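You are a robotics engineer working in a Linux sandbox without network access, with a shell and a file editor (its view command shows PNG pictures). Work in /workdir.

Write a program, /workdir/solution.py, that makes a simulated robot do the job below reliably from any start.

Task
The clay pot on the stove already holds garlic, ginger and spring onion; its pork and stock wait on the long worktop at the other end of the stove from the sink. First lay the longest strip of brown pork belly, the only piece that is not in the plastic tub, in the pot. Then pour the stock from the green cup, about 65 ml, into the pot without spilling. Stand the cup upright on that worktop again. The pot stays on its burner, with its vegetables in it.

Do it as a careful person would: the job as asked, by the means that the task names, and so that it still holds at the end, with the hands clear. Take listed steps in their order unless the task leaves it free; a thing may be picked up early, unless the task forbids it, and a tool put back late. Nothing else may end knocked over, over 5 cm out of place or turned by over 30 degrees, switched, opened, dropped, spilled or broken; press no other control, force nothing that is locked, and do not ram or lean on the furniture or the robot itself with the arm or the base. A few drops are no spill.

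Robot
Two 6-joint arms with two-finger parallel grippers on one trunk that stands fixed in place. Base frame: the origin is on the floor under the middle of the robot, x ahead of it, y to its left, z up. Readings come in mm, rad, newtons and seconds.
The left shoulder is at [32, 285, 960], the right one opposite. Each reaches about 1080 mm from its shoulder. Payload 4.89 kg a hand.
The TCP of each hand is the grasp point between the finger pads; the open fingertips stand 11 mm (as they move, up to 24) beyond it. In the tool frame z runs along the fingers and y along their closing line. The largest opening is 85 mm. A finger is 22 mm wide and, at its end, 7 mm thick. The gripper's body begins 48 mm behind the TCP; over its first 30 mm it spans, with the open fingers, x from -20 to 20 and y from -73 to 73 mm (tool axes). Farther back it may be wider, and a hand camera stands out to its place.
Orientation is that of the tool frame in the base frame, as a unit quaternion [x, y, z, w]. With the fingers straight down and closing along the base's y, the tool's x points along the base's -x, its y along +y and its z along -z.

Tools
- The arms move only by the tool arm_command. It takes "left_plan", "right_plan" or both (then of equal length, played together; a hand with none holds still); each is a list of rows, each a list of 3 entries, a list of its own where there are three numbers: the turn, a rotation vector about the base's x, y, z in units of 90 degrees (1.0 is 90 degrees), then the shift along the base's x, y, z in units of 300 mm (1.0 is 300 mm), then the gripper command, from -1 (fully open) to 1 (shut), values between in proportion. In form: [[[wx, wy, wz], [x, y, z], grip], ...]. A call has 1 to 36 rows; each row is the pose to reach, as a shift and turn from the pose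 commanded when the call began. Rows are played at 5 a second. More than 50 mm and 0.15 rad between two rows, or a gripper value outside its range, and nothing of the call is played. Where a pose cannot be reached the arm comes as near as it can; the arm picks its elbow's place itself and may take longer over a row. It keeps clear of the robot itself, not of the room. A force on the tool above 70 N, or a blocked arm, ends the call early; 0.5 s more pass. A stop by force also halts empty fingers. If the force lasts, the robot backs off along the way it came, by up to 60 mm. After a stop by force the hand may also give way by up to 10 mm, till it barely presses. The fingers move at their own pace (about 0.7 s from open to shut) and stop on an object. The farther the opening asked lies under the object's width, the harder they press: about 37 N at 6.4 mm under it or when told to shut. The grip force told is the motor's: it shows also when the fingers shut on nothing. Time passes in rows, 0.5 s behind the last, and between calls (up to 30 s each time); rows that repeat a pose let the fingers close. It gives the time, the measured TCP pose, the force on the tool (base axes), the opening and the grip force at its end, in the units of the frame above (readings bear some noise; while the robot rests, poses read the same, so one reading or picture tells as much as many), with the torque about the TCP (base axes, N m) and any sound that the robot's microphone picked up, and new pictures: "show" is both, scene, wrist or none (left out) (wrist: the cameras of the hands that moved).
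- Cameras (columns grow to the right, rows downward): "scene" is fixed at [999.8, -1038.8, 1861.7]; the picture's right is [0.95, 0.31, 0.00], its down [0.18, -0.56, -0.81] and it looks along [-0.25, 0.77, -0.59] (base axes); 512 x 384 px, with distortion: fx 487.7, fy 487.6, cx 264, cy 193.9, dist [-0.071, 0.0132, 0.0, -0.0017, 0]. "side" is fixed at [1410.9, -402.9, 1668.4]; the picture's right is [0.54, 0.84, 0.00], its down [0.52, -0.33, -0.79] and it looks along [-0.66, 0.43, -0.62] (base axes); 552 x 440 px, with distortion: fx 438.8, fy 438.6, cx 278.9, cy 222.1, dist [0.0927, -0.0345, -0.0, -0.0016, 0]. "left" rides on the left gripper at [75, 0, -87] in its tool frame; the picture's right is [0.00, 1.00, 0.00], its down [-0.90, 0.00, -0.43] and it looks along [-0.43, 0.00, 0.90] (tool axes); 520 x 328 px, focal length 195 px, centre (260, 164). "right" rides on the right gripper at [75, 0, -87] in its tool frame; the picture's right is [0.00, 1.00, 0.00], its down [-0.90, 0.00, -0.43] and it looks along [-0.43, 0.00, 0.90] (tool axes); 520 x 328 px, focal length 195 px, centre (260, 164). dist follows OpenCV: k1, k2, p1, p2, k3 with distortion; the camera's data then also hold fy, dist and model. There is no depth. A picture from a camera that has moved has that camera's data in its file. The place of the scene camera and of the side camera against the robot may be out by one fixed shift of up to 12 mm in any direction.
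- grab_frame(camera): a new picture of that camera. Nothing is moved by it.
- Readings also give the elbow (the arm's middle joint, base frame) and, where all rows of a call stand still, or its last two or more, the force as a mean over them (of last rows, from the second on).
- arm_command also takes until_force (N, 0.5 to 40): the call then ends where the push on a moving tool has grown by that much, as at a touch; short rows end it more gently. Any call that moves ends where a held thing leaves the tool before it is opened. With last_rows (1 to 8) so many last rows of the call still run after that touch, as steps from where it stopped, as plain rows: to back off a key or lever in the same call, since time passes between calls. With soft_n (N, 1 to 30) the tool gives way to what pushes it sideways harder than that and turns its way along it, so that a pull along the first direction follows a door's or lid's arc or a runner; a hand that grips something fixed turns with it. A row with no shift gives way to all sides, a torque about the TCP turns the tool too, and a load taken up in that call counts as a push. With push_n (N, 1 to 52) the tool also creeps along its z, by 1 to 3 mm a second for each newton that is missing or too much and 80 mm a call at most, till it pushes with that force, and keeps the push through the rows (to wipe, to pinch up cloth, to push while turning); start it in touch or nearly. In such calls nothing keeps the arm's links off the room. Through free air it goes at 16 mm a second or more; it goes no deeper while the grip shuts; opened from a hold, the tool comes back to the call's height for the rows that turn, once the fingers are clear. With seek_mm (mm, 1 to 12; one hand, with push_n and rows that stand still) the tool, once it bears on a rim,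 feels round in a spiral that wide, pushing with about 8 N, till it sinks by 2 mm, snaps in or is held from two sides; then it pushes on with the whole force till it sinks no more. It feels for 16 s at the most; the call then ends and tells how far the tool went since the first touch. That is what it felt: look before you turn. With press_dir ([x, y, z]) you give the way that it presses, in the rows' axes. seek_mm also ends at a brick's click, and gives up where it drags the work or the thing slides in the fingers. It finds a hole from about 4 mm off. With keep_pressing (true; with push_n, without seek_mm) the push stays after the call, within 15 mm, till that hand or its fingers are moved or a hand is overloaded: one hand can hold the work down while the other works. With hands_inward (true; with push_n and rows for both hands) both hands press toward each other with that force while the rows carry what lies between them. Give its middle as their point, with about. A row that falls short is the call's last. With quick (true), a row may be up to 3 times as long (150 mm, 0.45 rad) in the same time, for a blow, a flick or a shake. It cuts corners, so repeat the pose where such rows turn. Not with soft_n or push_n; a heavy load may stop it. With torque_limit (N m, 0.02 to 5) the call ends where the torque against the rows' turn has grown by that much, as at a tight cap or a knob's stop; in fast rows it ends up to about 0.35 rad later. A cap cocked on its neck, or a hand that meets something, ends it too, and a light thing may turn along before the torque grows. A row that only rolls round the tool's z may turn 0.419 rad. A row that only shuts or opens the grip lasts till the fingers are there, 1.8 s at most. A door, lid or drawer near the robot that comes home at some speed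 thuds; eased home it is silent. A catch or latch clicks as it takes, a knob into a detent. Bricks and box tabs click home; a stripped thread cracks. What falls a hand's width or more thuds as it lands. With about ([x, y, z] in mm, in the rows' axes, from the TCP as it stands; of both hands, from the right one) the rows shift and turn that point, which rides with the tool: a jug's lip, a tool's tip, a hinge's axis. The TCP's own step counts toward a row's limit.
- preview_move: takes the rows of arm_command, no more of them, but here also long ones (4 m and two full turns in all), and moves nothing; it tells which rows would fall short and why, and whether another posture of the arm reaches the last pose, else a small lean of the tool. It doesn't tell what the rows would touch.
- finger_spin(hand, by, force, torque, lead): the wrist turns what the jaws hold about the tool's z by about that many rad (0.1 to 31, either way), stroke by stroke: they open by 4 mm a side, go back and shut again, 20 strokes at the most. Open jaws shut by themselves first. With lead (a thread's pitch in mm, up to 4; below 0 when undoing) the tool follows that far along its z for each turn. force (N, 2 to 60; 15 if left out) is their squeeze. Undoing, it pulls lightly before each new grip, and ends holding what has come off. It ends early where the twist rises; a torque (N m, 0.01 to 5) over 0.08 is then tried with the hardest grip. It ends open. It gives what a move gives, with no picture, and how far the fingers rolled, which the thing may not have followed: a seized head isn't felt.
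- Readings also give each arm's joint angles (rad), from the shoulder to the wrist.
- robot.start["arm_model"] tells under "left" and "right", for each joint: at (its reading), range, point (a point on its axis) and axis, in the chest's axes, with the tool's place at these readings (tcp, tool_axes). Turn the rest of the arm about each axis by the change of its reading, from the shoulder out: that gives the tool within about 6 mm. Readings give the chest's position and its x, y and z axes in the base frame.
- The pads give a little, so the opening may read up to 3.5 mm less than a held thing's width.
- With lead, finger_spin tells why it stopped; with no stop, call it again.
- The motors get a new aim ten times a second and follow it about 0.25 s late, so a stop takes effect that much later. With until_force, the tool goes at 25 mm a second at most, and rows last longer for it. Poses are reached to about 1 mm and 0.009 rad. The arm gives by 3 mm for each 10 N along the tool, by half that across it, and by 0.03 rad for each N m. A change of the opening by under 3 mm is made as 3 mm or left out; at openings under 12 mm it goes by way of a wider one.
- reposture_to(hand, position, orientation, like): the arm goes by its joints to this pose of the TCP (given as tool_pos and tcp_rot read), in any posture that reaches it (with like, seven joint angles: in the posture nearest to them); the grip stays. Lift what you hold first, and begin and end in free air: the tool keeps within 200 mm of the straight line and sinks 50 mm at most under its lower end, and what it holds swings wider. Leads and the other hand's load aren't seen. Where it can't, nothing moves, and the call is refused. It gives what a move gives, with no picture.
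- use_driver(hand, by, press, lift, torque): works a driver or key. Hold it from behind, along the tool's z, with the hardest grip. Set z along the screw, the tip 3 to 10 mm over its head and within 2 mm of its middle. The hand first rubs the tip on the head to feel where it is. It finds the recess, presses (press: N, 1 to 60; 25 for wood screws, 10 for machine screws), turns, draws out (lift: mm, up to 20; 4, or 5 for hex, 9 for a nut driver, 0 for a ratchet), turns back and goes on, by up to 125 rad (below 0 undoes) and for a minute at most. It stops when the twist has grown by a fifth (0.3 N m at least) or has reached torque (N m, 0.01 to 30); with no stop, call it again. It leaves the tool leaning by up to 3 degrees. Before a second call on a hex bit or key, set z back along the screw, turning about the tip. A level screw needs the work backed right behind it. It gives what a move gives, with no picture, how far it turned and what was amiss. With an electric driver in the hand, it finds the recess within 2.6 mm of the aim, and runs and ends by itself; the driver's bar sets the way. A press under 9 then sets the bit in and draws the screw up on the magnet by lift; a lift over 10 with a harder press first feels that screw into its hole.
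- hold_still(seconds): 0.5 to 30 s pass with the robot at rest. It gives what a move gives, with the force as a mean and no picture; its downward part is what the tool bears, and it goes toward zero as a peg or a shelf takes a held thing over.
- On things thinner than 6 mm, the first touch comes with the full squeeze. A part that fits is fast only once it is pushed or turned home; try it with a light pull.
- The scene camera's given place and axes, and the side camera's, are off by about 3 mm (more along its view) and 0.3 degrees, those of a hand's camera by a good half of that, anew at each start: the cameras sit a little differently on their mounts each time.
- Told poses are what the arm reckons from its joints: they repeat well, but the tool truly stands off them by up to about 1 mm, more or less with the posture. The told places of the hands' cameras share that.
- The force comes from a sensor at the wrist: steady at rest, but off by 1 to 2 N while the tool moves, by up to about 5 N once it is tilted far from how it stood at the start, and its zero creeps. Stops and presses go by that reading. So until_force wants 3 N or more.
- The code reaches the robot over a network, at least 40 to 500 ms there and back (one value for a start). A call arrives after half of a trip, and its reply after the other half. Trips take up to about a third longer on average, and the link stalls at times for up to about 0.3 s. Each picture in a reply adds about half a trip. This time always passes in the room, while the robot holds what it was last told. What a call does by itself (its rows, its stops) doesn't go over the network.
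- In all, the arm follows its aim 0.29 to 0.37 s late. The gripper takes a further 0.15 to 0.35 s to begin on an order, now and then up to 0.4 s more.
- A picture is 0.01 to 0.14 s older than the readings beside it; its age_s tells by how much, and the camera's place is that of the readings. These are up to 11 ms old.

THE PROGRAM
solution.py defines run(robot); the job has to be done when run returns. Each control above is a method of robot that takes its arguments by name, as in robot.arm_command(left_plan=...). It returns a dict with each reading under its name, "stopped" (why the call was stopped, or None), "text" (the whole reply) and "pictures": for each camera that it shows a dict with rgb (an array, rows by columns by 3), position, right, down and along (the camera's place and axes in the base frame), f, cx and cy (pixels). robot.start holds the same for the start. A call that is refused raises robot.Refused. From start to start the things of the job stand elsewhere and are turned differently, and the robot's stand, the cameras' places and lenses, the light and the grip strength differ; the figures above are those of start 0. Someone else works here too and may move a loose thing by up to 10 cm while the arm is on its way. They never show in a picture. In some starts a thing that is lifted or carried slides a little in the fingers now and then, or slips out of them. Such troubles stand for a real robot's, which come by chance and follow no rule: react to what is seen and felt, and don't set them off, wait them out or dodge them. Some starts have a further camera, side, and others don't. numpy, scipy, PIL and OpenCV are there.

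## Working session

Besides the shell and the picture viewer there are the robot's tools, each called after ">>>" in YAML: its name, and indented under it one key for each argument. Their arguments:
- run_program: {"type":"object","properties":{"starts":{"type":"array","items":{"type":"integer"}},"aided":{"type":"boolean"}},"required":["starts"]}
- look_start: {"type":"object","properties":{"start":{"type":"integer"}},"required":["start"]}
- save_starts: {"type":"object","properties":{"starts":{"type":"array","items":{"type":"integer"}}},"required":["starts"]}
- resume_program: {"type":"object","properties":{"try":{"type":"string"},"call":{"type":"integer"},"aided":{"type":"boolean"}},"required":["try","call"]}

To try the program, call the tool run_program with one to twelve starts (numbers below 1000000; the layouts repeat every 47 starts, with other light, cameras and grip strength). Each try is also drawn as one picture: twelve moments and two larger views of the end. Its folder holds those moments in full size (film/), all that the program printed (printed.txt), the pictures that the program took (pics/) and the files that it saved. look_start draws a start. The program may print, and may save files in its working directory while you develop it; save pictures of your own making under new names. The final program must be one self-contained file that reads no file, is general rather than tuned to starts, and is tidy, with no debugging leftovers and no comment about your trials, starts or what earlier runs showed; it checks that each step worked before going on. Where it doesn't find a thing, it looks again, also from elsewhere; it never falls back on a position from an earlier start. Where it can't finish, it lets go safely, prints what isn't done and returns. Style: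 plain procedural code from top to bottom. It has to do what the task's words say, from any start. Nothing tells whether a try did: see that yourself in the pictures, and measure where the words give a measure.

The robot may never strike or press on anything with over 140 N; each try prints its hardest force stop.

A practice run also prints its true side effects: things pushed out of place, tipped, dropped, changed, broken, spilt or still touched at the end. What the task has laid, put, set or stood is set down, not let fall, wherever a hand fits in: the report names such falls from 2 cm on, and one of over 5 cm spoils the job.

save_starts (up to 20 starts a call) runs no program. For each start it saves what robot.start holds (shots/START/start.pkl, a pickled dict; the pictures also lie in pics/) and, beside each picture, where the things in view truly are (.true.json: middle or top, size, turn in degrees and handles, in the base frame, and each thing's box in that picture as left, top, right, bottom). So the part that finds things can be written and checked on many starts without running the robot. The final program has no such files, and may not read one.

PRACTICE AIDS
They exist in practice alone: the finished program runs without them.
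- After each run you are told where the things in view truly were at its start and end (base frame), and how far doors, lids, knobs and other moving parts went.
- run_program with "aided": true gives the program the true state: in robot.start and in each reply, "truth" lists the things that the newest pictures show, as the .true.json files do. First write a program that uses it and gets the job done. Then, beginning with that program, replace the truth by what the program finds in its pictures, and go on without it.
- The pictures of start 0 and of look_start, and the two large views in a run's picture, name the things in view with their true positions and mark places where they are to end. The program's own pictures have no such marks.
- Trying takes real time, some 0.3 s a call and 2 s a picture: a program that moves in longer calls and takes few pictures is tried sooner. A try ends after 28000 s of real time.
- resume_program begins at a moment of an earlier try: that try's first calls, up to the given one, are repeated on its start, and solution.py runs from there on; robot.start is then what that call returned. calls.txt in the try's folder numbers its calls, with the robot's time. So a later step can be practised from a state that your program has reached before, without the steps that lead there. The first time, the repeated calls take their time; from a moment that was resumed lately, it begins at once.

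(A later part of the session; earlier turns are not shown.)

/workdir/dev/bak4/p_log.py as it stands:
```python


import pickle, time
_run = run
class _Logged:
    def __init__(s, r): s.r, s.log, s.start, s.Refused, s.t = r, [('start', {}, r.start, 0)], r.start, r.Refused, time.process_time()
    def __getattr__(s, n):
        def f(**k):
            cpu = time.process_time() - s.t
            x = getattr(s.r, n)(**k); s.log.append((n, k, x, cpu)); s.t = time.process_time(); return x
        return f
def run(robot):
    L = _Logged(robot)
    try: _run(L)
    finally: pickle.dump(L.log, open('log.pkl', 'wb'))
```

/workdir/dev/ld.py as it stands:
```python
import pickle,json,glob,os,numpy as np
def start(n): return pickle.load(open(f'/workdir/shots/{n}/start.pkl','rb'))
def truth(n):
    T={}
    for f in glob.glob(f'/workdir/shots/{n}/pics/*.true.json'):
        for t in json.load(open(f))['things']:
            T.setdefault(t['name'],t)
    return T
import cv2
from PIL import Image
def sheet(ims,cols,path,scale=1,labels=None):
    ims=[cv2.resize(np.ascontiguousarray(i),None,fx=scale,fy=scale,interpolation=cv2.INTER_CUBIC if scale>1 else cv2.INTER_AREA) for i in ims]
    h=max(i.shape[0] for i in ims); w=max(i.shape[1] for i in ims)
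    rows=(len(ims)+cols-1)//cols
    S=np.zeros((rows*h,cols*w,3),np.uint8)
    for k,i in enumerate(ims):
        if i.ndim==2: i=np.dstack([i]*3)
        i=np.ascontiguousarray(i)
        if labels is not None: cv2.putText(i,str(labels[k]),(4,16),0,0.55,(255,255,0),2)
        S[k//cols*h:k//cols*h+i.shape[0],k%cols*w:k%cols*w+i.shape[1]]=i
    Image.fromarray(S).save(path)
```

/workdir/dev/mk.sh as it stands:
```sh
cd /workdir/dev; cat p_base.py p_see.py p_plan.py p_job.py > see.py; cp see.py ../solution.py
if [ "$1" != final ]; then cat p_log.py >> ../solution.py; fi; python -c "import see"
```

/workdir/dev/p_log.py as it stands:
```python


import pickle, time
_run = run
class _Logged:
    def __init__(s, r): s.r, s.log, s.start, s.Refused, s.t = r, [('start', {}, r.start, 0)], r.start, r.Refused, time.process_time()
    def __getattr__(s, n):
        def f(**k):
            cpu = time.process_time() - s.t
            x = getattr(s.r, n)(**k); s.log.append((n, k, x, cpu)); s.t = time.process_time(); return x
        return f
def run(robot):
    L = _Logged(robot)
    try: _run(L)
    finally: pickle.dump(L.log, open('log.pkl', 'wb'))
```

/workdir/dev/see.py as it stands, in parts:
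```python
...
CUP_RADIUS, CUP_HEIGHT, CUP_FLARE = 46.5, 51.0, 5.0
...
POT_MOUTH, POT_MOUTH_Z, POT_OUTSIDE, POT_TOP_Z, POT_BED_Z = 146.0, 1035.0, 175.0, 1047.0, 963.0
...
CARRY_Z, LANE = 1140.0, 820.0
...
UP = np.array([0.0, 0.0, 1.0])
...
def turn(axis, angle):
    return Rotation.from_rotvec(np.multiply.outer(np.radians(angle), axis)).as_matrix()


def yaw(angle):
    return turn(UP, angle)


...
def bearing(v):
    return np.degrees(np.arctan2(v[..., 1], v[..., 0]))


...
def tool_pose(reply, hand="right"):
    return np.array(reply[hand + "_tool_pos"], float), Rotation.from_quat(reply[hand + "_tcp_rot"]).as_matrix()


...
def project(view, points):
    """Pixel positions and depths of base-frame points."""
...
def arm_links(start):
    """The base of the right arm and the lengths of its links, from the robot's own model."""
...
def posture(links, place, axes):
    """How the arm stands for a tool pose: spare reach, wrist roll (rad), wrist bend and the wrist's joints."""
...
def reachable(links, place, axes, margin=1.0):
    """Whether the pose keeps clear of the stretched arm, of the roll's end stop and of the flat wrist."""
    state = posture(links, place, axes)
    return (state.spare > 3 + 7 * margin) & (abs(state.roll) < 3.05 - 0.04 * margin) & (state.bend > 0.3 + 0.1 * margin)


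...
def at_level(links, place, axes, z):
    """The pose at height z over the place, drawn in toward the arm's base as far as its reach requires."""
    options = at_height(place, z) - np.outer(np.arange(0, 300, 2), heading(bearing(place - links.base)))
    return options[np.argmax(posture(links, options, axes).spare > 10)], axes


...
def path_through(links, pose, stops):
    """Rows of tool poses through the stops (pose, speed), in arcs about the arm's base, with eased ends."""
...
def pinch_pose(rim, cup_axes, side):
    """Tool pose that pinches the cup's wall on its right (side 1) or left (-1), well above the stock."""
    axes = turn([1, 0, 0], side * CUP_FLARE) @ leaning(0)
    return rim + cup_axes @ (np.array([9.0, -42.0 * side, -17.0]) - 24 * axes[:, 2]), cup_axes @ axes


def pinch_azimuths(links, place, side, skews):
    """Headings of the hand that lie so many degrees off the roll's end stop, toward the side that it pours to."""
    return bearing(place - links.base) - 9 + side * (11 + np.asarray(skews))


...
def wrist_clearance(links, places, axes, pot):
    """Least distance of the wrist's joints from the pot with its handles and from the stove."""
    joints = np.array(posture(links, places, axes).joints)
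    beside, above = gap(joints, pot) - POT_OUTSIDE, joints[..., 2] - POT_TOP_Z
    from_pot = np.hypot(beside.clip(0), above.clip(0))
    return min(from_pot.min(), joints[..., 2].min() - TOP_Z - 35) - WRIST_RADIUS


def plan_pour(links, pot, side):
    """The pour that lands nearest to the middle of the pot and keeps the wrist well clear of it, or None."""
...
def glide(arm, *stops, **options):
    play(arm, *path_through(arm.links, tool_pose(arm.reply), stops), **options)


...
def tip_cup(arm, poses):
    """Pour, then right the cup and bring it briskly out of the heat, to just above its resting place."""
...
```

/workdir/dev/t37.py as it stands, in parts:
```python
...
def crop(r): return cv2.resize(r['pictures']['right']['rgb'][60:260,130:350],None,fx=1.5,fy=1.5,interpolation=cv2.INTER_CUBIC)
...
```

>>> resume_program:
  try: "032_start1003"
  call: 47

```text
start 1003: the program ran to its end; ended at 105 s after 1 calls; force stops 0; side effects: green cup is still touched; picture: runs/036_start1003/film.png
truly, at the start (base frame, mm): long pork belly strip middle [732.0, -233.0, 934.0], turned -109.0 degrees; clay pot middle [778.0, 283.0, 993.0], turned -135.0 degrees; green cup middle [1008.0, -171.0, 935.0], turned 127.0 degrees; worktop top [651.0, -665.0, 910.0], turned -135.0 degrees; oven dial middle [474.0, 322.0, 866.0], turned to 0.0 degrees (shut 0.0, open 270.0)
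truly, at the end (base frame, mm): long pork belly strip middle [771.0, 290.0, 979.0], turned -38.0 degrees; clay pot middle [778.0, 283.0, 993.0], turned -135.0 degrees; green cup middle [810.0, -71.0, 942.0], turned 142.0 degrees; worktop top [651.0, -665.0, 910.0], turned -135.0 degrees; peeled chestnut middle [923.0, -19.0, 952.0], turned 127.0 degrees; peeled chestnut middle [954.0, -39.0, 962.0], turned 118.0 degrees; peeled chestnut middle [948.0, -31.0, 944.0], turned -71.0 degrees; peeled chestnut middle [918.0, -1.0, 940.0], turned -118.0 degrees; peeled chestnut middle [919.0, 5.0, 963.0], turned 111.0 degrees; peeled chestnut middle [949.0, -17.0, 966.0], turned -140.0 degrees; small white bowl middle [923.0, -241.0, 931.0], turned -135.0 degrees; peeled chestnut middle [954.0, -5.0, 948.0], turned 79.0 degrees; peeled chestnut middle [910.0, 29.0, 944.0], turned 51.0 degrees; peeled chestnut middle [941.0, 17.0, 973.0], turned 46.0 degrees; peeled chestnut middle [980.0, -30.0, 944.0], turned -155.0 degrees; peeled chestnut middle [941.0, 23.0, 952.0], turned 51.0 degrees
truly, parts that move: oven dial turns from 0 (shut) to 270 (open) degrees: 0 at the start, 0 to 0 on the way, 0 at the end
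104.5 6.3
```

```bash
cd /workdir/dev; (cat see.py; echo "MODE='nodrain'"; cat probe_pour.py) > ../solution.py
cat > t41.py <<'E'
import sys; sys.path.insert(0,'/workdir/dev')
from see import *
import see
from ld import start
links=arm_links(start(16)); pot=np.array([778.,283,1035])
poses=plan_pour(links,pot,1)
rim=np.array([815.,-80,961]); rest=pinch_pose(rim,yaw(pinch_azimuths(links,rim,1,6)),1)
def fake(arm,*stops,**k):
    P,A=path_through(links,at_level(links,*poses[0],CARRY_Z),stops)
    off,pa=pinch_pose(np.zeros(3),np.eye(3),1)
    for i,(p,a) in enumerate(zip(P,A)):
        C=a@pa.T; rimc=p-C@off; lip=rimc+C[:,1]*46.5
        print(i, round(np.degrees(np.arccos(min(C[2,2],1)))), (lip-pot).round(), round(bearing(C[:,2])), posture(links,p,a).roll.round(2))
see.glide=fake
tip_cup(SimpleNamespace(links=links,rests=[rest]),poses)
E
python t41.py
```

```text
0 0 [-10.  -9.  99.] -147 2.94
1 0 [-9. -9. 89.] -147 2.94
2 1 [-9. -8. 78.] 136 2.94
3 3 [-8. -7. 66.] 136 2.92
4 6 [-8. -7. 59.] 137 2.9
5 10 [-8. -7. 57.] 138 2.86
6 14 [-8. -7. 56.] 139 2.8
7 19 [-8. -7. 55.] 141 2.73
8 24 [-8. -7. 54.] 143 2.66
9 30 [-8. -7. 53.] 145 2.57
10 36 [-8. -7. 52.] 148 2.48
11 43 [-8. -7. 51.] 150 2.38
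12 50 [-8. -7. 49.] 153 2.27
13 57 [-8. -7. 48.] 156 2.15
14 65 [-8. -7. 47.] 160 2.02
15 73 [-8. -7. 46.] 163 1.89
16 81 [-8. -7. 45.] 167 1.76
17 89 [-7. -7. 44.] 170 1.65
18 95 [-7. -7. 44.] 172 1.58
19 98 [-7. -7. 44.] 174 1.53
20 97 [-7. -7. 45.] 173 1.55
21 89 [-7. -8. 48.] 170 1.65
22 78 [ -7. -17.  52.] 165 1.83
23 62 [ -3. -48.  60.] 158 2.07
24 45 [   4. -100.   69.] 150 2.32
25 29 [  11. -173.   80.] 143 2.54
26 15 [  13. -243.   78.] 136 2.69
27 6 [  13. -291.   56.] 132 2.78
28 1 [  12. -318.   20.] 130 2.82
29 0 [  12. -324.  -20.] -3 2.83
30 0 [  12. -324.  -48.] -3 2.83
31 0 [  12. -324.  -59.] -3 2.83
```

>>> resume_program:
  try: "032_start1003"
  call: 47

```text
start 1003: the program ran to its end; ended at 105 s after 1 calls; force stops 0; side effects: green cup is still touched; picture: runs/037_start1003/film.png
truly, at the start (base frame, mm): long pork belly strip middle [732.0, -233.0, 934.0], turned -109.0 degrees; clay pot middle [778.0, 283.0, 993.0], turned -135.0 degrees; green cup middle [1008.0, -171.0, 935.0], turned 127.0 degrees; worktop top [651.0, -665.0, 910.0], turned -135.0 degrees; oven dial middle [474.0, 322.0, 866.0], turned to 0.0 degrees (shut 0.0, open 270.0)
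truly, at the end (base frame, mm): long pork belly strip middle [771.0, 289.0, 979.0], turned -38.0 degrees; clay pot middle [778.0, 283.0, 993.0], turned -135.0 degrees; green cup middle [808.0, -74.0, 947.0], turned 144.0 degrees; worktop top [651.0, -665.0, 910.0], turned -135.0 degrees; peeled chestnut middle [923.0, -19.0, 952.0], turned 127.0 degrees; peeled chestnut middle [954.0, -39.0, 962.0], turned 118.0 degrees; peeled chestnut middle [948.0, -31.0, 944.0], turned -71.0 degrees; peeled chestnut middle [918.0, -1.0, 940.0], turned -118.0 degrees; peeled chestnut middle [919.0, 5.0, 963.0], turned 111.0 degrees; peeled chestnut middle [949.0, -17.0, 966.0], turned -140.0 degrees; small white bowl middle [923.0, -241.0, 931.0], turned -135.0 degrees; peeled chestnut middle [954.0, -5.0, 948.0], turned 79.0 degrees; peeled chestnut middle [910.0, 29.0, 944.0], turned 51.0 degrees; peeled chestnut middle [941.0, 17.0, 973.0], turned 46.0 degrees; peeled chestnut middle [980.0, -30.0, 944.0], turned -155.0 degrees; peeled chestnut middle [941.0, 23.0, 952.0], turned 51.0 degrees
truly, parts that move: oven dial turns from 0 (shut) to 270 (open) degrees: 0 at the start, 0 to 0 on the way, 0 at the end
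104.9 7.1
```

```bash
cd /workdir/dev; cat > probe_handle.py <<'E'

def run(robot):
    start = robot.start
    arm = SimpleNamespace(robot=robot, reply=start, links=arm_links(start), opening=0.0, load=None, rests=[], pot=np.array([778.,283,1035]))
    links = arm.links
    place, axes = tool_pose(start)
    off, pa = pinch_pose(np.zeros(3), np.eye(3), 1)
    first = bearing((axes @ pa.T)[:, 0])
    delta = 157 - (first + 90) + EXTRA
    tilts = np.arange(0., 91, 10)
    share = np.interp(tilts, [10, 100], [0, 1])
    T = yaw(first + delta + share * 30) @ turn([-1, 0, 0], tilts)
    lip = np.array([765., 273, 0]) + np.outer(POT_TOP_Z + np.interp(tilts, [0, 50, 100], [47, 38, 32]), UP)
    P, A = pinch_pose(lip - CUP_RADIUS * T[..., 1], T @ yaw(-delta), 1)
    print(first, delta, reachable(links, P, A), wrist_clearance(links, P, A, arm.pot))
    poses = list(zip(P, A))
    glide(arm, *zip(poses[:5], [100] * 5), show='both')
    glide(arm, *zip(poses[5:6], [60] * 5), show='both')
    glide(arm, *zip(poses[6:], [150] * 5), show='both')
    print(arm.reply['time'], arm.reply['right_grip_width'])
E
(cat see.py; echo "EXTRA=0"; cat probe_handle.py) > ../solution.py
```

```text
(no output)
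```

>>> resume_program:
  try: "032_start1003"
  call: 47

```text
start 1003: the program ran to its end; ended at 109 s after 3 calls; force stops 0; side effects: green cup tipped; green cup is still touched; picture: runs/038_start1003/film.png
truly, at the start (base frame, mm): long pork belly strip middle [732.0, -233.0, 934.0], turned -109.0 degrees; clay pot middle [778.0, 283.0, 993.0], turned -135.0 degrees; green cup middle [1008.0, -171.0, 935.0], turned 127.0 degrees; worktop top [651.0, -665.0, 910.0], turned -135.0 degrees; oven dial middle [474.0, 322.0, 866.0], turned to 0.0 degrees (shut 0.0, open 270.0)
truly, at the end (base frame, mm): long pork belly strip middle [773.0, 290.0, 980.0], turned -39.0 degrees; clay pot middle [778.0, 283.0, 993.0], turned -135.0 degrees; green cup middle [796.0, 277.0, 1117.0], turned 4.0 degrees; worktop top [651.0, -665.0, 910.0], turned -135.0 degrees; ginger slice middle [733.0, 255.0, 956.0], turned 80.0 degrees; spring onion piece middle [783.0, 256.0, 953.0], turned 67.0 degrees; spring onion piece middle [726.0, 235.0, 955.0], turned -30.0 degrees; spring onion piece middle [775.0, 290.0, 952.0], turned 79.0 degrees; spring onion piece middle [724.0, 249.0, 953.0], turned 146.0 degrees; garlic clove middle [841.0, 280.0, 958.0], turned 89.0 degrees; spring onion piece middle [720.0, 310.0, 954.0], turned 77.0 degrees; garlic clove middle [698.0, 283.0, 955.0], turned -93.0 degrees; spring onion piece middle [795.0, 313.0, 953.0], turned 113.0 degrees; spring onion piece middle [801.0, 329.0, 959.0], turned 168.0 degrees; garlic clove middle [827.0, 305.0, 958.0], turned 159.0 degrees; garlic clove middle [860.0, 261.0, 960.0], turned -167.0 degrees
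truly, parts that move: oven dial turns from 0 (shut) to 270 (open) degrees: 0 at the start, 0 to 0 on the way, 0 at the end
46.48503037620601 20.514969623794002 [ True  True  True  True  True  True  True  True  True  True] 8.215259438674593
108.5 6.7
```

```bash
cd /workdir/runs/038_start1003; ls pics; python -c "
from PIL import Image
import glob,json,sys
sys.path.insert(0,'/workdir/dev')
import numpy as np
from see import project
s=Image.new('RGB',(1500,1000))
for i,f in enumerate(sorted(glob.glob('pics/*_right.png'))[-3:]): s.paste(Image.open(f).crop((40,60,300,320)).resize((500,500),Image.LANCZOS),(i*500,0))
J=json.load(open('../032_start1003/pics/000_side.json')); 
fs=sorted(glob.glob('pics/*_side.png'))[-3:] or sorted(glob.glob('pics/*_scene.png'))[-3:]
J=json.load(open('../032_start1003/pics/000_'+fs[0].split('_')[-1][:-4]+'.json')); J={k:np.array(v) for k,v in J.items()}
u,v=project(J,np.array([778,283,1060.]))[0].astype(int)
for i,f in enumerate(fs): s.paste(Image.open(f).crop((u-65,v-65,u+65,v+65)).resize((500,500),Image.LANCZOS),(i*500,500))
s.save('/tmp/c.png')
"
```

```text
064_right.json
064_right.png
064_scene.json
064_scene.png
065_right.json
065_right.png
065_scene.json
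065_scene.png
066_right.json
066_right.png
066_scene.json
066_scene.png
```

View /tmp/c.png

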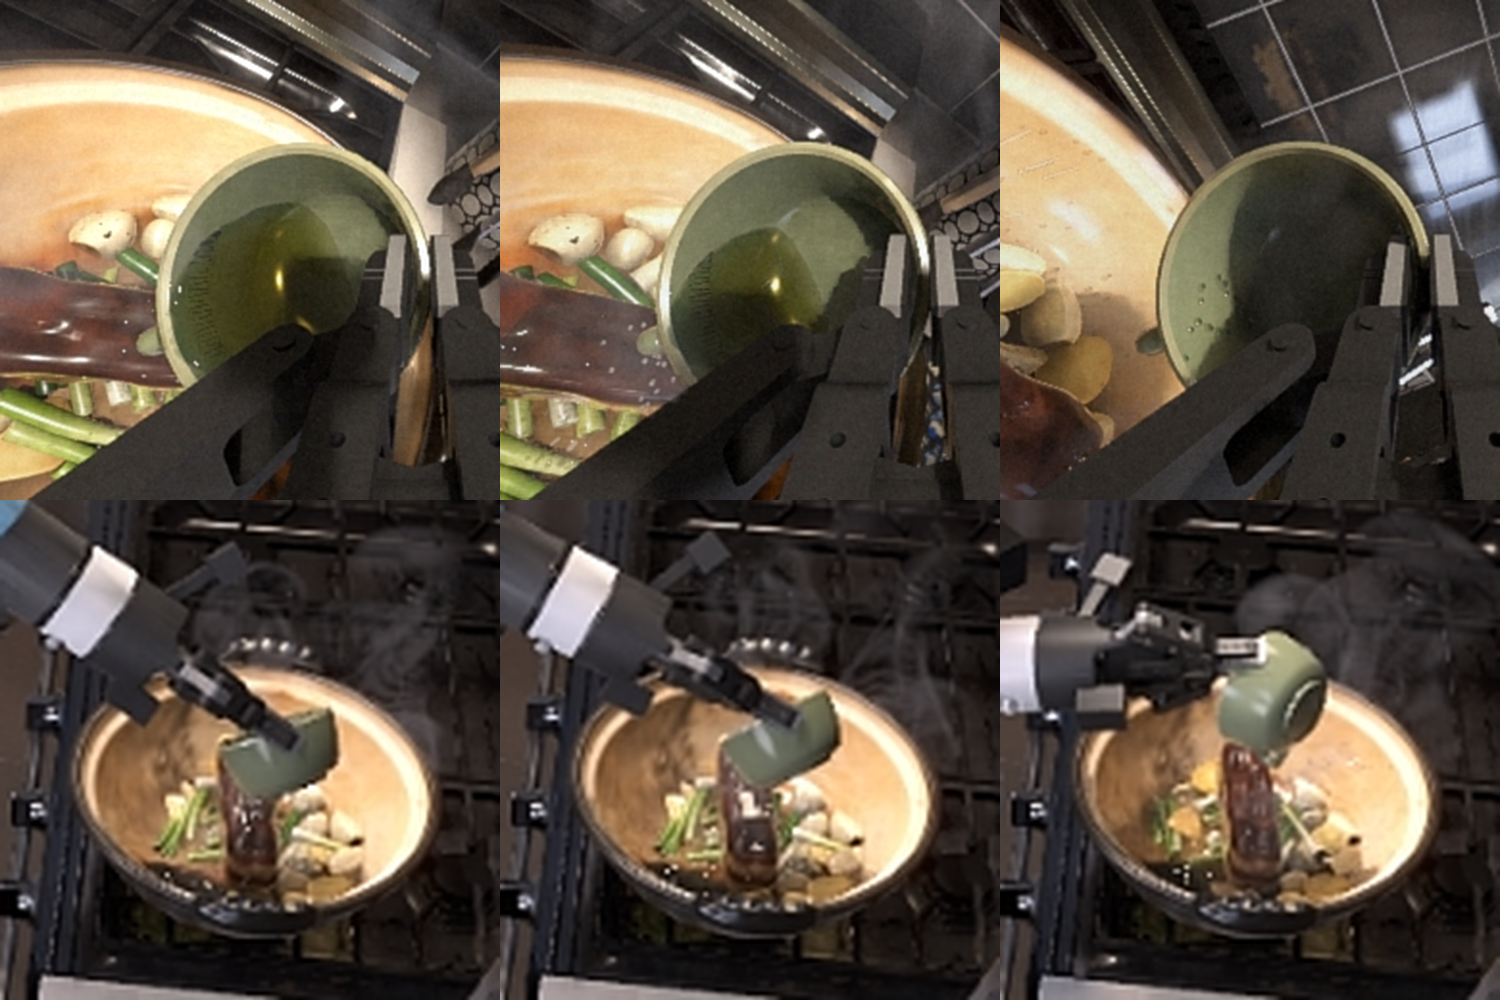

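```bash
cd /workdir/dev; sh mk.sh final; cmp ../solution.py final_032.py && cmp ../solution.py ../runs/032_start1003/solution.py && echo same
```

```text
same
```

>>> run_program:
  starts: [1012,1013,1014,1015,1016,1017,1018,1019,1020,1021,1022,1023]

```text
start 1012: the program ran to its end; ended at 83 s after 36 calls; force stops 0; side effects: none; picture: runs/039_start1012/film.png
truly, at the start (base frame, mm): long pork belly strip middle [686.0, -197.0, 934.0], turned -46.0 degrees; clay pot middle [778.0, 283.0, 993.0], turned -135.0 degrees; green cup middle [831.0, -100.0, 935.0], turned 80.0 degrees; worktop top [651.0, -665.0, 910.0], turned -135.0 degrees; oven dial middle [474.0, 322.0, 866.0], turned to 0.0 degrees (shut 0.0, open 270.0); rear right burner knob middle [571.0, 225.0, 866.0], turned to 0.0 degrees (shut 0.0, open 270.0); garlic clove middle [707.0, 291.0, 954.0], turned 156.0 degrees; ginger slice middle [706.0, 336.0, 963.0], turned -146.0 degrees; ginger slice middle [721.0, 269.0, 952.0], turned -135.0 degrees; spring onion piece middle [719.0, 323.0, 959.0], turned 50.0 degrees; spring onion piece middle [736.0, 236.0, 954.0], turned -68.0 degrees; spring onion piece middle [735.0, 251.0, 955.0], turned -62.0 degrees; spring onion piece middle [741.0, 271.0, 956.0], turned 106.0 degrees; spring onion piece middle [733.0, 322.0, 953.0], turned -86.0 degrees; rear left burner knob middle [378.0, 419.0, 866.0], turned to 0.0 degrees (shut 0.0, open 270.0); spring onion piece middle [744.0, 309.0, 952.0], turned 100.0 degrees
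truly, at the end (base frame, mm): long pork belly strip middle [780.0, 281.0, 980.0], turned -43.0 degrees; clay pot middle [778.0, 283.0, 993.0], turned -135.0 degrees; green cup middle [716.0, -189.0, 935.0], turned 81.0 degrees; sauce dish middle [801.0, -359.0, 923.0], turned -135.0 degrees; sugar jar middle [865.0, -322.0, 937.0], turned -135.0 degrees; sugar spoon middle [874.0, -341.0, 951.0], turned -70.0 degrees; small white bowl middle [923.0, -241.0, 931.0], turned -135.0 degrees; empty glass jar middle [915.0, -380.0, 939.0], turned -135.0 degrees; narrow pork belly strip middle [493.0, -451.0, 935.0], turned -43.0 degrees; pork belly cube middle [439.0, -442.0, 935.0], turned -130.0 degrees; thick pork belly piece middle [487.0, -524.0, 938.0], turned -135.0 degrees; medium burner cap middle [443.0, 615.0, 918.0], turned -135.0 degrees; goji berry dish middle [894.0, -506.0, 928.0], turned -135.0 degrees; clay pot lid middle [722.0, -595.0, 949.0], turned -135.0 degrees; star anise middle [1007.0, -308.0, 921.0], turned -135.0 degrees; star anise middle [1006.0, -331.0, 923.0], turned -116.0 degrees
truly, parts that move: oven dial turns from 0 (shut) to 270 (open) degrees: 0 at the start, 0 to 0 on the way, 0 at the end; rear right burner knob turns from 0 (shut) to 270 (open) degrees: 0 at the start, 0 to 0 on the way, 0 at the end; rear left burner knob turns from 0 (shut) to 270 (open) degrees: 0 at the start, 0 to 0 on the way, 0 at the end; front left burner knob turns from 0 (shut) to 270 (open) degrees: 0 at the start, 0 to 0 on the way, 0 at the end
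Done.

start 1013: the program ran to its end; ended at 83 s after 35 calls; force stops 0; side effects: none; picture: runs/039_start1013/film.png
truly, at the start (base frame, mm): long pork belly strip middle [748.0, -174.0, 934.0], turned 43.0 degrees; clay pot middle [778.0, 283.0, 993.0], turned -135.0 degrees; green cup middle [1008.0, -171.0, 935.0], turned 127.0 degrees; worktop top [651.0, -665.0, 910.0], turned -135.0 degrees
truly, at the end (base frame, mm): long pork belly strip middle [758.0, 279.0, 987.0], turned 144.0 degrees; clay pot middle [778.0, 283.0, 993.0], turned -135.0 degrees; green cup middle [808.0, -89.0, 935.0], turned 144.0 degrees; worktop top [651.0, -665.0, 910.0], turned -135.0 degrees; small white bowl middle [923.0, -241.0, 931.0], turned -135.0 degrees; sugar jar middle [865.0, -322.0, 937.0], turned -135.0 degrees; sugar spoon middle [874.0, -341.0, 951.0], turned -70.0 degrees; peeled chestnut middle [923.0, -19.0, 952.0], turned 127.0 degrees; peeled chestnut middle [954.0, -39.0, 962.0], turned 118.0 degrees; sauce dish middle [801.0, -359.0, 923.0], turned -135.0 degrees; peeled chestnut middle [919.0, 5.0, 963.0], turned 111.0 degrees; peeled chestnut middle [948.0, -32.0, 944.0], turned -71.0 degrees; peeled chestnut middle [949.0, -17.0, 966.0], turned -140.0 degrees; peeled chestnut middle [918.0, -1.0, 940.0], turned -118.0 degrees; peeled chestnut middle [941.0, 17.0, 973.0], turned 46.0 degrees; peeled chestnut middle [954.0, -5.0, 948.0], turned 79.0 degrees
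truly, parts that move: front left burner knob turns from 0 (shut) to 270 (open) degrees: 0 at the start, 0 to 0 on the way, 0 at the end
Done.

start 1014: the program ran to its end; ended at 86 s after 36 calls; force stops 0; side effects: none; picture: runs/039_start1014/film.png
truly, at the start (base frame, mm): long pork belly strip middle [780.0, -177.0, 934.0], turned 154.0 degrees; clay pot middle [778.0, 212.0, 993.0], turned -135.0 degrees; green cup middle [1008.0, -242.0, 935.0], turned 127.0 degrees; worktop top [651.0, -735.0, 910.0], turned -135.0 degrees
truly, at the end (base frame, mm): long pork belly strip middle [772.0, 218.0, 981.0], turned 140.0 degrees; clay pot middle [778.0, 212.0, 993.0], turned -135.0 degrees; green cup middle [817.0, -152.0, 935.0], turned 140.0 degrees; worktop top [651.0, -735.0, 910.0], turned -135.0 degrees; small white bowl middle [923.0, -312.0, 931.0], turned -135.0 degrees; peeled chestnut middle [923.0, -90.0, 952.0], turned 127.0 degrees; sugar jar middle [865.0, -392.0, 937.0], turned -135.0 degrees; sugar spoon middle [874.0, -412.0, 951.0], turned -70.0 degrees; peeled chestnut middle [954.0, -110.0, 962.0], turned 118.0 degrees; peeled chestnut middle [919.0, -66.0, 963.0], turned 111.0 degrees; peeled chestnut middle [949.0, -88.0, 966.0], turned -140.0 degrees; peeled chestnut middle [948.0, -102.0, 944.0], turned -71.0 degrees; peeled chestnut middle [918.0, -72.0, 940.0], turned -118.0 degrees; sauce dish middle [801.0, -429.0, 923.0], turned -135.0 degrees; peeled chestnut middle [941.0, -54.0, 973.0], turned 46.0 degrees; peeled chestnut middle [954.0, -76.0, 948.0], turned 79.0 degrees
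Done.

start 1015: the program ran to its end; ended at 96 s after 35 calls; force stops 0; side effects: none; picture: runs/039_start1015/film.png
truly, at the start (base frame, mm): long pork belly strip middle [772.0, -125.0, 934.0], turned 22.0 degrees; clay pot middle [813.0, 318.0, 993.0], turned -135.0 degrees; green cup middle [1044.0, -136.0, 935.0], turned 127.0 degrees; worktop top [686.0, -629.0, 910.0], turned -135.0 degrees; oven dial middle [510.0, 357.0, 866.0], turned to 0.0 degrees (shut 0.0, open 270.0); ginger slice middle [741.0, 372.0, 963.0], turned -146.0 degrees; garlic clove middle [743.0, 327.0, 954.0], turned 156.0 degrees; spring onion piece middle [755.0, 359.0, 959.0], turned 50.0 degrees; ginger slice middle [756.0, 305.0, 952.0], turned -135.0 degrees; rear right burner knob middle [607.0, 260.0, 866.0], turned to 0.0 degrees (shut 0.0, open 270.0); rear left burner knob middle [413.0, 454.0, 866.0], turned to 0.0 degrees (shut 0.0, open 270.0); spring onion piece middle [771.0, 287.0, 955.0], turned -62.0 degrees; spring onion piece middle [769.0, 357.0, 953.0], turned -86.0 degrees; spring onion piece middle [771.0, 272.0, 954.0], turned -68.0 degrees; spring onion piece middle [776.0, 306.0, 956.0], turned 106.0 degrees; spring onion piece middle [780.0, 345.0, 952.0], turned 100.0 degrees
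truly, at the end (base frame, mm): long pork belly strip middle [798.0, 300.0, 982.0], turned 147.0 degrees; clay pot middle [813.0, 318.0, 993.0], turned -135.0 degrees; green cup middle [866.0, -33.0, 935.0], turned 130.0 degrees; small white bowl middle [958.0, -206.0, 931.0], turned -135.0 degrees; peeled chestnut middle [958.0, 16.0, 952.0], turned 127.0 degrees; peeled chestnut middle [989.0, -4.0, 962.0], turned 118.0 degrees; sugar jar middle [900.0, -286.0, 937.0], turned -135.0 degrees; sugar spoon middle [910.0, -306.0, 951.0], turned -70.0 degrees; peeled chestnut middle [955.0, 41.0, 963.0], turned 111.0 degrees; peeled chestnut middle [984.0, 19.0, 966.0], turned -140.0 degrees; peeled chestnut middle [983.0, 4.0, 944.0], turned -71.0 degrees; peeled chestnut middle [953.0, 35.0, 940.0], turned -118.0 degrees; peeled chestnut middle [976.0, 52.0, 973.0], turned 46.0 degrees; peeled chestnut middle [990.0, 31.0, 948.0], turned 79.0 degrees; sauce dish middle [836.0, -323.0, 923.0], turned -135.0 degrees; peeled chestnut middle [946.0, 64.0, 944.0], turned 51.0 degrees
truly, parts that move: oven dial turns from 0 (shut) to 270 (open) degrees: 0 at the start, 0 to 0 on the way, 0 at the end; rear right burner knob turns from 0 (shut) to 270 (open) degrees: 0 at the start, 0 to 0 on the way, 0 at the end; rear left burner knob turns from 0 (shut) to 270 (open) degrees: 0 at the start, 0 to 0 on the way, 0 at the end; front left burner knob turns from 0 (shut) to 270 (open) degrees: 0 at the start, 0 to 0 on the way, 0 at the end
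Done.

start 1016: the program ran to its end; ended at 84 s after 35 calls; force stops 0; side effects: none; picture: runs/039_start1016/film.png
truly, at the start (base frame, mm): long pork belly strip middle [717.0, -98.0, 934.0], turned -134.0 degrees; clay pot middle [778.0, 283.0, 993.0], turned -135.0 degrees; green cup middle [1008.0, -171.0, 935.0], turned 127.0 degrees; worktop top [651.0, -665.0, 910.0], turned -135.0 degrees; oven dial middle [474.0, 322.0, 866.0], turned to 0.0 degrees (shut 0.0, open 270.0); rear right burner knob middle [571.0, 225.0, 866.0], turned to 0.0 degrees (shut 0.0, open 270.0); garlic clove middle [707.0, 291.0, 954.0], turned 156.0 degrees; ginger slice middle [706.0, 337.0, 963.0], turned -146.0 degrees; ginger slice middle [720.0, 269.0, 952.0], turned -135.0 degrees; spring onion piece middle [719.0, 323.0, 959.0], turned 50.0 degrees; spring onion piece middle [736.0, 237.0, 954.0], turned -68.0 degrees; spring onion piece middle [735.0, 252.0, 955.0], turned -62.0 degrees; rear left burner knob middle [377.0, 419.0, 866.0], turned to 0.0 degrees (shut 0.0, open 270.0); spring onion piece middle [741.0, 271.0, 956.0], turned 106.0 degrees
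truly, at the end (base frame, mm): long pork belly strip middle [779.0, 285.0, 980.0], turned -41.0 degrees; clay pot middle [778.0, 283.0, 993.0], turned -135.0 degrees; green cup middle [826.0, -72.0, 935.0], turned 127.0 degrees; worktop top [651.0, -665.0, 910.0], turned -135.0 degrees; small white bowl middle [923.0, -241.0, 931.0], turned -135.0 degrees; sugar jar middle [865.0, -322.0, 937.0], turned -135.0 degrees; sugar spoon middle [875.0, -341.0, 951.0], turned -70.0 degrees; peeled chestnut middle [923.0, -19.0, 952.0], turned 127.0 degrees; peeled chestnut middle [954.0, -39.0, 962.0], turned 118.0 degrees; peeled chestnut middle [919.0, 5.0, 963.0], turned 111.0 degrees; peeled chestnut middle [949.0, -17.0, 966.0], turned -140.0 degrees; peeled chestnut middle [948.0, -31.0, 944.0], turned -71.0 degrees; peeled chestnut middle [918.0, -1.0, 940.0], turned -118.0 degrees; sauce dish middle [801.0, -358.0, 923.0], turned -135.0 degrees; peeled chestnut middle [941.0, 17.0, 973.0], turned 46.0 degrees; peeled chestnut middle [954.0, -5.0, 948.0], turned 79.0 degrees
truly, parts that move: oven dial turns from 0 (shut) to 270 (open) degrees: 0 at the start, 0 to 0 on the way, 0 at the end; rear right burner knob turns from 0 (shut) to 270 (open) degrees: 0 at the start, 0 to 0 on the way, 0 at the end; rear left burner knob turns from 0 (shut) to 270 (open) degrees: 0 at the start, 0 to 0 on the way, 0 at the end; front left burner knob turns from 0 (shut) to 270 (open) degrees: 0 at the start, 0 to 0 on the way, 0 at the end; front right burner knob turns from 0 (shut) to 270 (open) degrees: 180 at the start, 180 to 180 on the way, 180 at the end
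Done.

start 1017: the program ran to its end; ended at 87 s after 35 calls; force stops 0; side effects: none; picture: runs/039_start1017/film.png
truly, at the start (base frame, mm): long pork belly strip middle [795.0, -182.0, 934.0], turned 76.0 degrees; clay pot middle [778.0, 283.0, 993.0], turned -135.0 degrees; green cup middle [1008.0, -171.0, 935.0], turned 127.0 degrees; worktop top [651.0, -665.0, 910.0], turned -135.0 degrees; ginger slice middle [706.0, 337.0, 963.0], turned -146.0 degrees; garlic clove middle [707.0, 291.0, 954.0], turned 156.0 degrees; spring onion piece middle [719.0, 323.0, 959.0], turned 50.0 degrees; oven dial middle [474.0, 322.0, 866.0], turned to 0.0 degrees (shut 0.0, open 270.0); ginger slice middle [720.0, 269.0, 952.0], turned -135.0 degrees; spring onion piece middle [733.0, 322.0, 953.0], turned -86.0 degrees; spring onion piece middle [741.0, 271.0, 956.0], turned 106.0 degrees; spring onion piece middle [735.0, 252.0, 955.0], turned -62.0 degrees; rear right burner knob middle [571.0, 225.0, 866.0], turned to 0.0 degrees (shut 0.0, open 270.0); spring onion piece middle [736.0, 237.0, 954.0], turned -68.0 degrees; spring onion piece middle [744.0, 309.0, 952.0], turned 100.0 degrees; rear left burner knob middle [377.0, 419.0, 866.0], turned to 0.0 degrees (shut 0.0, open 270.0)
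truly, at the end (base frame, mm): long pork belly strip middle [765.0, 288.0, 980.0], turned 140.0 degrees; clay pot middle [778.0, 283.0, 993.0], turned -135.0 degrees; green cup middle [813.0, -89.0, 935.0], turned 142.0 degrees; worktop top [651.0, -665.0, 910.0], turned -135.0 degrees; small white bowl middle [923.0, -241.0, 931.0], turned -135.0 degrees; sugar jar middle [865.0, -322.0, 937.0], turned -135.0 degrees; sugar spoon middle [875.0, -341.0, 951.0], turned -70.0 degrees; peeled chestnut middle [923.0, -19.0, 952.0], turned 127.0 degrees; peeled chestnut middle [954.0, -39.0, 962.0], turned 118.0 degrees; peeled chestnut middle [919.0, 5.0, 963.0], turned 111.0 degrees; peeled chestnut middle [948.0, -31.0, 944.0], turned -71.0 degrees; sauce dish middle [801.0, -358.0, 923.0], turned -135.0 degrees; peeled chestnut middle [949.0, -17.0, 966.0], turned -140.0 degrees; peeled chestnut middle [918.0, -1.0, 940.0], turned -118.0 degrees; peeled chestnut middle [941.0, 17.0, 973.0], turned 46.0 degrees; peeled chestnut middle [954.0, -5.0, 948.0], turned 79.0 degrees
truly, parts that move: oven dial turns from 0 (shut) to 270 (open) degrees: 0 at the start, 0 to 0 on the way, 0 at the end; rear right burner knob turns from 0 (shut) to 270 (open) degrees: 0 at the start, 0 to 0 on the way, 0 at the end; rear left burner knob turns from 0 (shut) to 270 (open) degrees: 0 at the start, 0 to 0 on the way, 0 at the end; front left burner knob turns from 0 (shut) to 270 (open) degrees: 0 at the start, 0 to 0 on the way, 0 at the end
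Done.

start 1018: the program ran to its end; ended at 85 s after 36 calls; force stops 0; side effects: none; picture: runs/039_start1018/film.png
truly, at the start (base frame, mm): long pork belly strip middle [768.0, -128.0, 934.0], turned 127.0 degrees; clay pot middle [742.0, 248.0, 993.0], turned -135.0 degrees; green cup middle [973.0, -207.0, 935.0], turned 127.0 degrees; worktop top [615.0, -700.0, 910.0], turned -135.0 degrees; ginger slice middle [670.0, 301.0, 963.0], turned -146.0 degrees; spring onion piece middle [684.0, 288.0, 959.0], turned 50.0 degrees; garlic clove middle [672.0, 256.0, 954.0], turned 156.0 degrees; ginger slice middle [685.0, 234.0, 952.0], turned -135.0 degrees; spring onion piece middle [698.0, 287.0, 953.0], turned -86.0 degrees; spring onion piece middle [706.0, 236.0, 956.0], turned 106.0 degrees; spring onion piece middle [700.0, 216.0, 955.0], turned -62.0 degrees; spring onion piece middle [709.0, 274.0, 952.0], turned 100.0 degrees; spring onion piece middle [700.0, 201.0, 954.0], turned -68.0 degrees; spring onion piece middle [717.0, 281.0, 952.0], turned 97.0 degrees; spring onion piece middle [728.0, 268.0, 956.0], turned 91.0 degrees; oven dial middle [439.0, 286.0, 866.0], turned to 0.0 degrees (shut 0.0, open 270.0)
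truly, at the end (base frame, mm): long pork belly strip middle [733.0, 250.0, 981.0], turned 143.0 degrees; clay pot middle [742.0, 248.0, 993.0], turned -135.0 degrees; green cup middle [772.0, -118.0, 935.0], turned 143.0 degrees; worktop top [615.0, -700.0, 910.0], turned -135.0 degrees; small white bowl middle [887.0, -276.0, 931.0], turned -135.0 degrees; sugar jar middle [830.0, -357.0, 937.0], turned -135.0 degrees; sugar spoon middle [839.0, -376.0, 951.0], turned -70.0 degrees; peeled chestnut middle [888.0, -55.0, 952.0], turned 127.0 degrees; peeled chestnut middle [918.0, -74.0, 962.0], turned 118.0 degrees; peeled chestnut middle [884.0, -30.0, 963.0], turned 111.0 degrees; peeled chestnut middle [912.0, -67.0, 944.0], turned -71.0 degrees; peeled chestnut middle [913.0, -52.0, 966.0], turned -140.0 degrees; sauce dish middle [766.0, -394.0, 923.0], turned -135.0 degrees; peeled chestnut middle [883.0, -36.0, 940.0], turned -118.0 degrees; peeled chestnut middle [906.0, -18.0, 973.0], turned 46.0 degrees; peeled chestnut middle [919.0, -40.0, 948.0], turned 79.0 degrees
truly, parts that move: oven dial turns from 0 (shut) to 270 (open) degrees: 0 at the start, 0 to 0 on the way, 0 at the end; front left burner knob turns from 0 (shut) to 270 (open) degrees: 0 at the start, 0 to 0 on the way, 0 at the end; rear left burner knob turns from 0 (shut) to 270 (open) degrees: 0 at the start, 0 to 0 on the way, 0 at the end
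Done.

start 1019: the program ran to its end; ended at 97 s after 35 calls; force stops 0; side effects: none; picture: runs/039_start1019/film.png
truly, at the start (base frame, mm): long pork belly strip middle [679.0, -293.0, 934.0], turned 18.0 degrees; clay pot middle [778.0, 212.0, 993.0], turned -135.0 degrees; green cup middle [1008.0, -242.0, 935.0], turned 127.0 degrees; worktop top [651.0, -735.0, 910.0], turned -135.0 degrees; pork belly cube middle [439.0, -512.0, 935.0], turned -130.0 degrees; narrow pork belly strip middle [493.0, -522.0, 935.0], turned -43.0 degrees
truly, at the end (base frame, mm): long pork belly strip middle [775.0, 214.0, 980.0], turned 134.0 degrees; clay pot middle [778.0, 212.0, 993.0], turned -135.0 degrees; green cup middle [813.0, -151.0, 935.0], turned 142.0 degrees; worktop top [651.0, -735.0, 910.0], turned -135.0 degrees; small white bowl middle [923.0, -312.0, 931.0], turned -135.0 degrees; peeled chestnut middle [923.0, -90.0, 952.0], turned 127.0 degrees; sugar jar middle [865.0, -392.0, 937.0], turned -135.0 degrees; sugar spoon middle [875.0, -412.0, 951.0], turned -70.0 degrees; peeled chestnut middle [954.0, -110.0, 962.0], turned 118.0 degrees; peeled chestnut middle [919.0, -65.0, 963.0], turned 111.0 degrees; peeled chestnut middle [949.0, -87.0, 966.0], turned -140.0 degrees; peeled chestnut middle [948.0, -102.0, 944.0], turned -71.0 degrees; peeled chestnut middle [918.0, -72.0, 940.0], turned -118.0 degrees; peeled chestnut middle [941.0, -54.0, 973.0], turned 46.0 degrees; sauce dish middle [801.0, -429.0, 923.0], turned -135.0 degrees; peeled chestnut middle [954.0, -75.0, 948.0], turned 79.0 degrees
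truly, parts that move: cutlery drawer slides from 0 (shut) to 420 (open) mm: 0 at the start, 0 to 0 on the way, 0 at the end
Done.

start 1020: the program ran to its end; ended at 107 s after 38 calls; force stops 0; side effects: none; picture: runs/039_start1020/film.png
truly, at the start (base frame, mm): long pork belly strip middle [624.0, -317.0, 934.0], turned 4.0 degrees; clay pot middle [778.0, 283.0, 993.0], turned -135.0 degrees; green cup middle [1008.0, -171.0, 935.0], turned 127.0 degrees; worktop top [651.0, -665.0, 910.0], turned -135.0 degrees; oven dial middle [474.0, 322.0, 866.0], turned to 0.0 degrees (shut 0.0, open 270.0); rear right burner knob middle [571.0, 225.0, 866.0], turned to 0.0 degrees (shut 0.0, open 270.0); garlic clove middle [707.0, 291.0, 954.0], turned 156.0 degrees; ginger slice middle [706.0, 337.0, 963.0], turned -146.0 degrees; ginger slice middle [720.0, 269.0, 952.0], turned -135.0 degrees; spring onion piece middle [719.0, 323.0, 959.0], turned 50.0 degrees; spring onion piece middle [736.0, 237.0, 954.0], turned -68.0 degrees; spring onion piece middle [735.0, 252.0, 955.0], turned -62.0 degrees; spring onion piece middle [741.0, 271.0, 956.0], turned 106.0 degrees
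truly, at the end (base frame, mm): long pork belly strip middle [779.0, 283.0, 980.0], turned 139.0 degrees; clay pot middle [778.0, 283.0, 993.0], turned -135.0 degrees; green cup middle [816.0, -81.0, 935.0], turned 134.0 degrees; worktop top [651.0, -665.0, 910.0], turned -135.0 degrees; small white bowl middle [923.0, -241.0, 931.0], turned -135.0 degrees; sugar jar middle [865.0, -322.0, 937.0], turned -135.0 degrees; sugar spoon middle [875.0, -341.0, 951.0], turned -70.0 degrees; peeled chestnut middle [923.0, -19.0, 952.0], turned 127.0 degrees; peeled chestnut middle [954.0, -39.0, 962.0], turned 118.0 degrees; peeled chestnut middle [919.0, 5.0, 963.0], turned 111.0 degrees; sauce dish middle [801.0, -358.0, 923.0], turned -135.0 degrees; peeled chestnut middle [949.0, -17.0, 966.0], turned -140.0 degrees; peeled chestnut middle [948.0, -31.0, 944.0], turned -71.0 degrees; peeled chestnut middle [918.0, -1.0, 940.0], turned -118.0 degrees; peeled chestnut middle [941.0, 17.0, 973.0], turned 46.0 degrees; peeled chestnut middle [954.0, -5.0, 948.0], turned 79.0 degrees
truly, parts that move: oven dial turns from 0 (shut) to 270 (open) degrees: 0 at the start, 0 to 0 on the way, 0 at the end; rear right burner knob turns from 0 (shut) to 270 (open) degrees: 0 at the start, 0 to 0 on the way, 0 at the end; front left burner knob turns from 0 (shut) to 270 (open) degrees: 0 at the start, 0 to 0 on the way, 0 at the end; rear left burner knob turns from 0 (shut) to 270 (open) degrees: 0 at the start, 0 to 0 on the way, 0 at the end; cutlery drawer slides from 0 (shut) to 420 (open) mm: 0 at the start, 0 to 0 on the way, 0 at the end
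Done.

start 1021: the program ran to its end; ended at 91 s after 35 calls; force stops 0; side effects: none; picture: runs/039_start1021/film.png
truly, at the start (base frame, mm): long pork belly strip middle [708.0, -231.0, 934.0], turned 80.0 degrees; clay pot middle [778.0, 283.0, 993.0], turned -135.0 degrees; green cup middle [1008.0, -171.0, 935.0], turned 127.0 degrees; worktop top [651.0, -665.0, 910.0], turned -135.0 degrees; ginger slice middle [706.0, 336.0, 963.0], turned -146.0 degrees; garlic clove middle [707.0, 291.0, 954.0], turned 156.0 degrees; spring onion piece middle [719.0, 323.0, 959.0], turned 50.0 degrees; oven dial middle [474.0, 322.0, 866.0], turned to 0.0 degrees (shut 0.0, open 270.0); pork belly cube middle [439.0, -442.0, 935.0], turned -130.0 degrees; ginger slice middle [721.0, 269.0, 952.0], turned -135.0 degrees; spring onion piece middle [733.0, 322.0, 953.0], turned -86.0 degrees; narrow pork belly strip middle [493.0, -451.0, 935.0], turned -43.0 degrees; spring onion piece middle [741.0, 271.0, 956.0], turned 106.0 degrees; spring onion piece middle [735.0, 251.0, 955.0], turned -62.0 degrees; spring onion piece middle [736.0, 236.0, 954.0], turned -68.0 degrees; spring onion piece middle [744.0, 309.0, 952.0], turned 100.0 degrees
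truly, at the end (base frame, mm): long pork belly strip middle [767.0, 286.0, 981.0], turned 142.0 degrees; clay pot middle [778.0, 283.0, 993.0], turned -135.0 degrees; green cup middle [808.0, -87.0, 935.0], turned 141.0 degrees; worktop top [651.0, -665.0, 910.0], turned -135.0 degrees; small white bowl middle [923.0, -241.0, 931.0], turned -135.0 degrees; sugar jar middle [865.0, -322.0, 937.0], turned -135.0 degrees; sugar spoon middle [874.0, -341.0, 951.0], turned -70.0 degrees; peeled chestnut middle [923.0, -19.0, 952.0], turned 127.0 degrees; peeled chestnut middle [954.0, -39.0, 962.0], turned 118.0 degrees; peeled chestnut middle [919.0, 5.0, 963.0], turned 111.0 degrees; sauce dish middle [801.0, -359.0, 923.0], turned -135.0 degrees; peeled chestnut middle [948.0, -32.0, 944.0], turned -71.0 degrees; peeled chestnut middle [949.0, -17.0, 966.0], turned -140.0 degrees; peeled chestnut middle [918.0, -1.0, 940.0], turned -118.0 degrees; peeled chestnut middle [941.0, 17.0, 973.0], turned 46.0 degrees; peeled chestnut middle [954.0, -5.0, 948.0], turned 79.0 degrees
truly, parts that move: oven dial turns from 0 (shut) to 270 (open) degrees: 0 at the start, 0 to 0 on the way, 0 at the end; front left burner knob turns from 0 (shut) to 270 (open) degrees: 0 at the start, 0 to 0 on the way, 0 at the end; rear left burner knob turns from 0 (shut) to 270 (open) degrees: 0 at the start, 0 to 0 on the way, 0 at the end
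Done.

start 1022: the program ran to its end; ended at 91 s after 36 calls; force stops 0; side effects: none; picture: runs/039_start1022/film.png
truly, at the start (base frame, mm): long pork belly strip middle [710.0, -243.0, 934.0], turned 156.0 degrees; clay pot middle [778.0, 283.0, 993.0], turned -135.0 degrees; green cup middle [1008.0, -171.0, 935.0], turned 127.0 degrees; worktop top [651.0, -665.0, 910.0], turned -135.0 degrees
truly, at the end (base frame, mm): long pork belly strip middle [777.0, 283.0, 980.0], turned 138.0 degrees; clay pot middle [778.0, 283.0, 993.0], turned -135.0 degrees; green cup middle [824.0, -79.0, 935.0], turned 131.0 degrees; worktop top [651.0, -665.0, 910.0], turned -135.0 degrees; small white bowl middle [923.0, -241.0, 931.0], turned -135.0 degrees; sugar jar middle [865.0, -322.0, 937.0], turned -135.0 degrees; sugar spoon middle [874.0, -341.0, 951.0], turned -70.0 degrees; peeled chestnut middle [923.0, -19.0, 952.0], turned 127.0 degrees; peeled chestnut middle [954.0, -39.0, 962.0], turned 118.0 degrees; peeled chestnut middle [919.0, 5.0, 963.0], turned 111.0 degrees; peeled chestnut middle [949.0, -17.0, 966.0], turned -140.0 degrees; peeled chestnut middle [948.0, -32.0, 944.0], turned -71.0 degrees; sauce dish middle [801.0, -359.0, 923.0], turned -135.0 degrees; peeled chestnut middle [918.0, -1.0, 940.0], turned -118.0 degrees; peeled chestnut middle [941.0, 17.0, 973.0], turned 46.0 degrees; peeled chestnut middle [954.0, -5.0, 948.0], turned 79.0 degrees
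truly, parts that move: front left burner knob turns from 0 (shut) to 270 (open) degrees: 0 at the start, 0 to 0 on the way, 0 at the end
Done.

start 1023: the program ran to its end; ended at 110 s after 43 calls; force stops 0; side effects: none; picture: runs/039_start1023/film.png
truly, at the start (base frame, mm): long pork belly strip middle [876.0, -50.0, 934.0], turned 127.0 degrees; clay pot middle [813.0, 318.0, 993.0], turned -135.0 degrees; green cup middle [1044.0, -136.0, 935.0], turned 127.0 degrees; worktop top [686.0, -629.0, 910.0], turned -135.0 degrees
truly, at the end (base frame, mm): long pork belly strip middle [791.0, 302.0, 981.0], turned 144.0 degrees; clay pot middle [813.0, 317.0, 993.0], turned -135.0 degrees; green cup middle [863.0, -37.0, 935.0], turned 133.0 degrees; small white bowl middle [958.0, -206.0, 931.0], turned -135.0 degrees; peeled chestnut middle [958.0, 16.0, 952.0], turned 127.0 degrees; peeled chestnut middle [989.0, -4.0, 962.0], turned 118.0 degrees; sugar jar middle [900.0, -286.0, 937.0], turned -135.0 degrees; sugar spoon middle [910.0, -306.0, 951.0], turned -70.0 degrees; peeled chestnut middle [955.0, 41.0, 963.0], turned 111.0 degrees; peeled chestnut middle [984.0, 19.0, 966.0], turned -140.0 degrees; peeled chestnut middle [983.0, 4.0, 944.0], turned -71.0 degrees; peeled chestnut middle [953.0, 35.0, 940.0], turned -118.0 degrees; peeled chestnut middle [976.0, 52.0, 973.0], turned 46.0 degrees; peeled chestnut middle [990.0, 31.0, 948.0], turned 79.0 degrees; sauce dish middle [836.0, -323.0, 923.0], turned -135.0 degrees; peeled chestnut middle [946.0, 64.0, 944.0], turned 51.0 degrees
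truly, parts that move: front left burner knob turns from 0 (shut) to 270 (open) degrees: 0 at the start, 0 to 0 on the way, 0 at the end; rear left burner knob turns from 0 (shut) to 270 (open) degrees: 0 at the start, 0 to 0 on the way, 0 at the end
Done.
```

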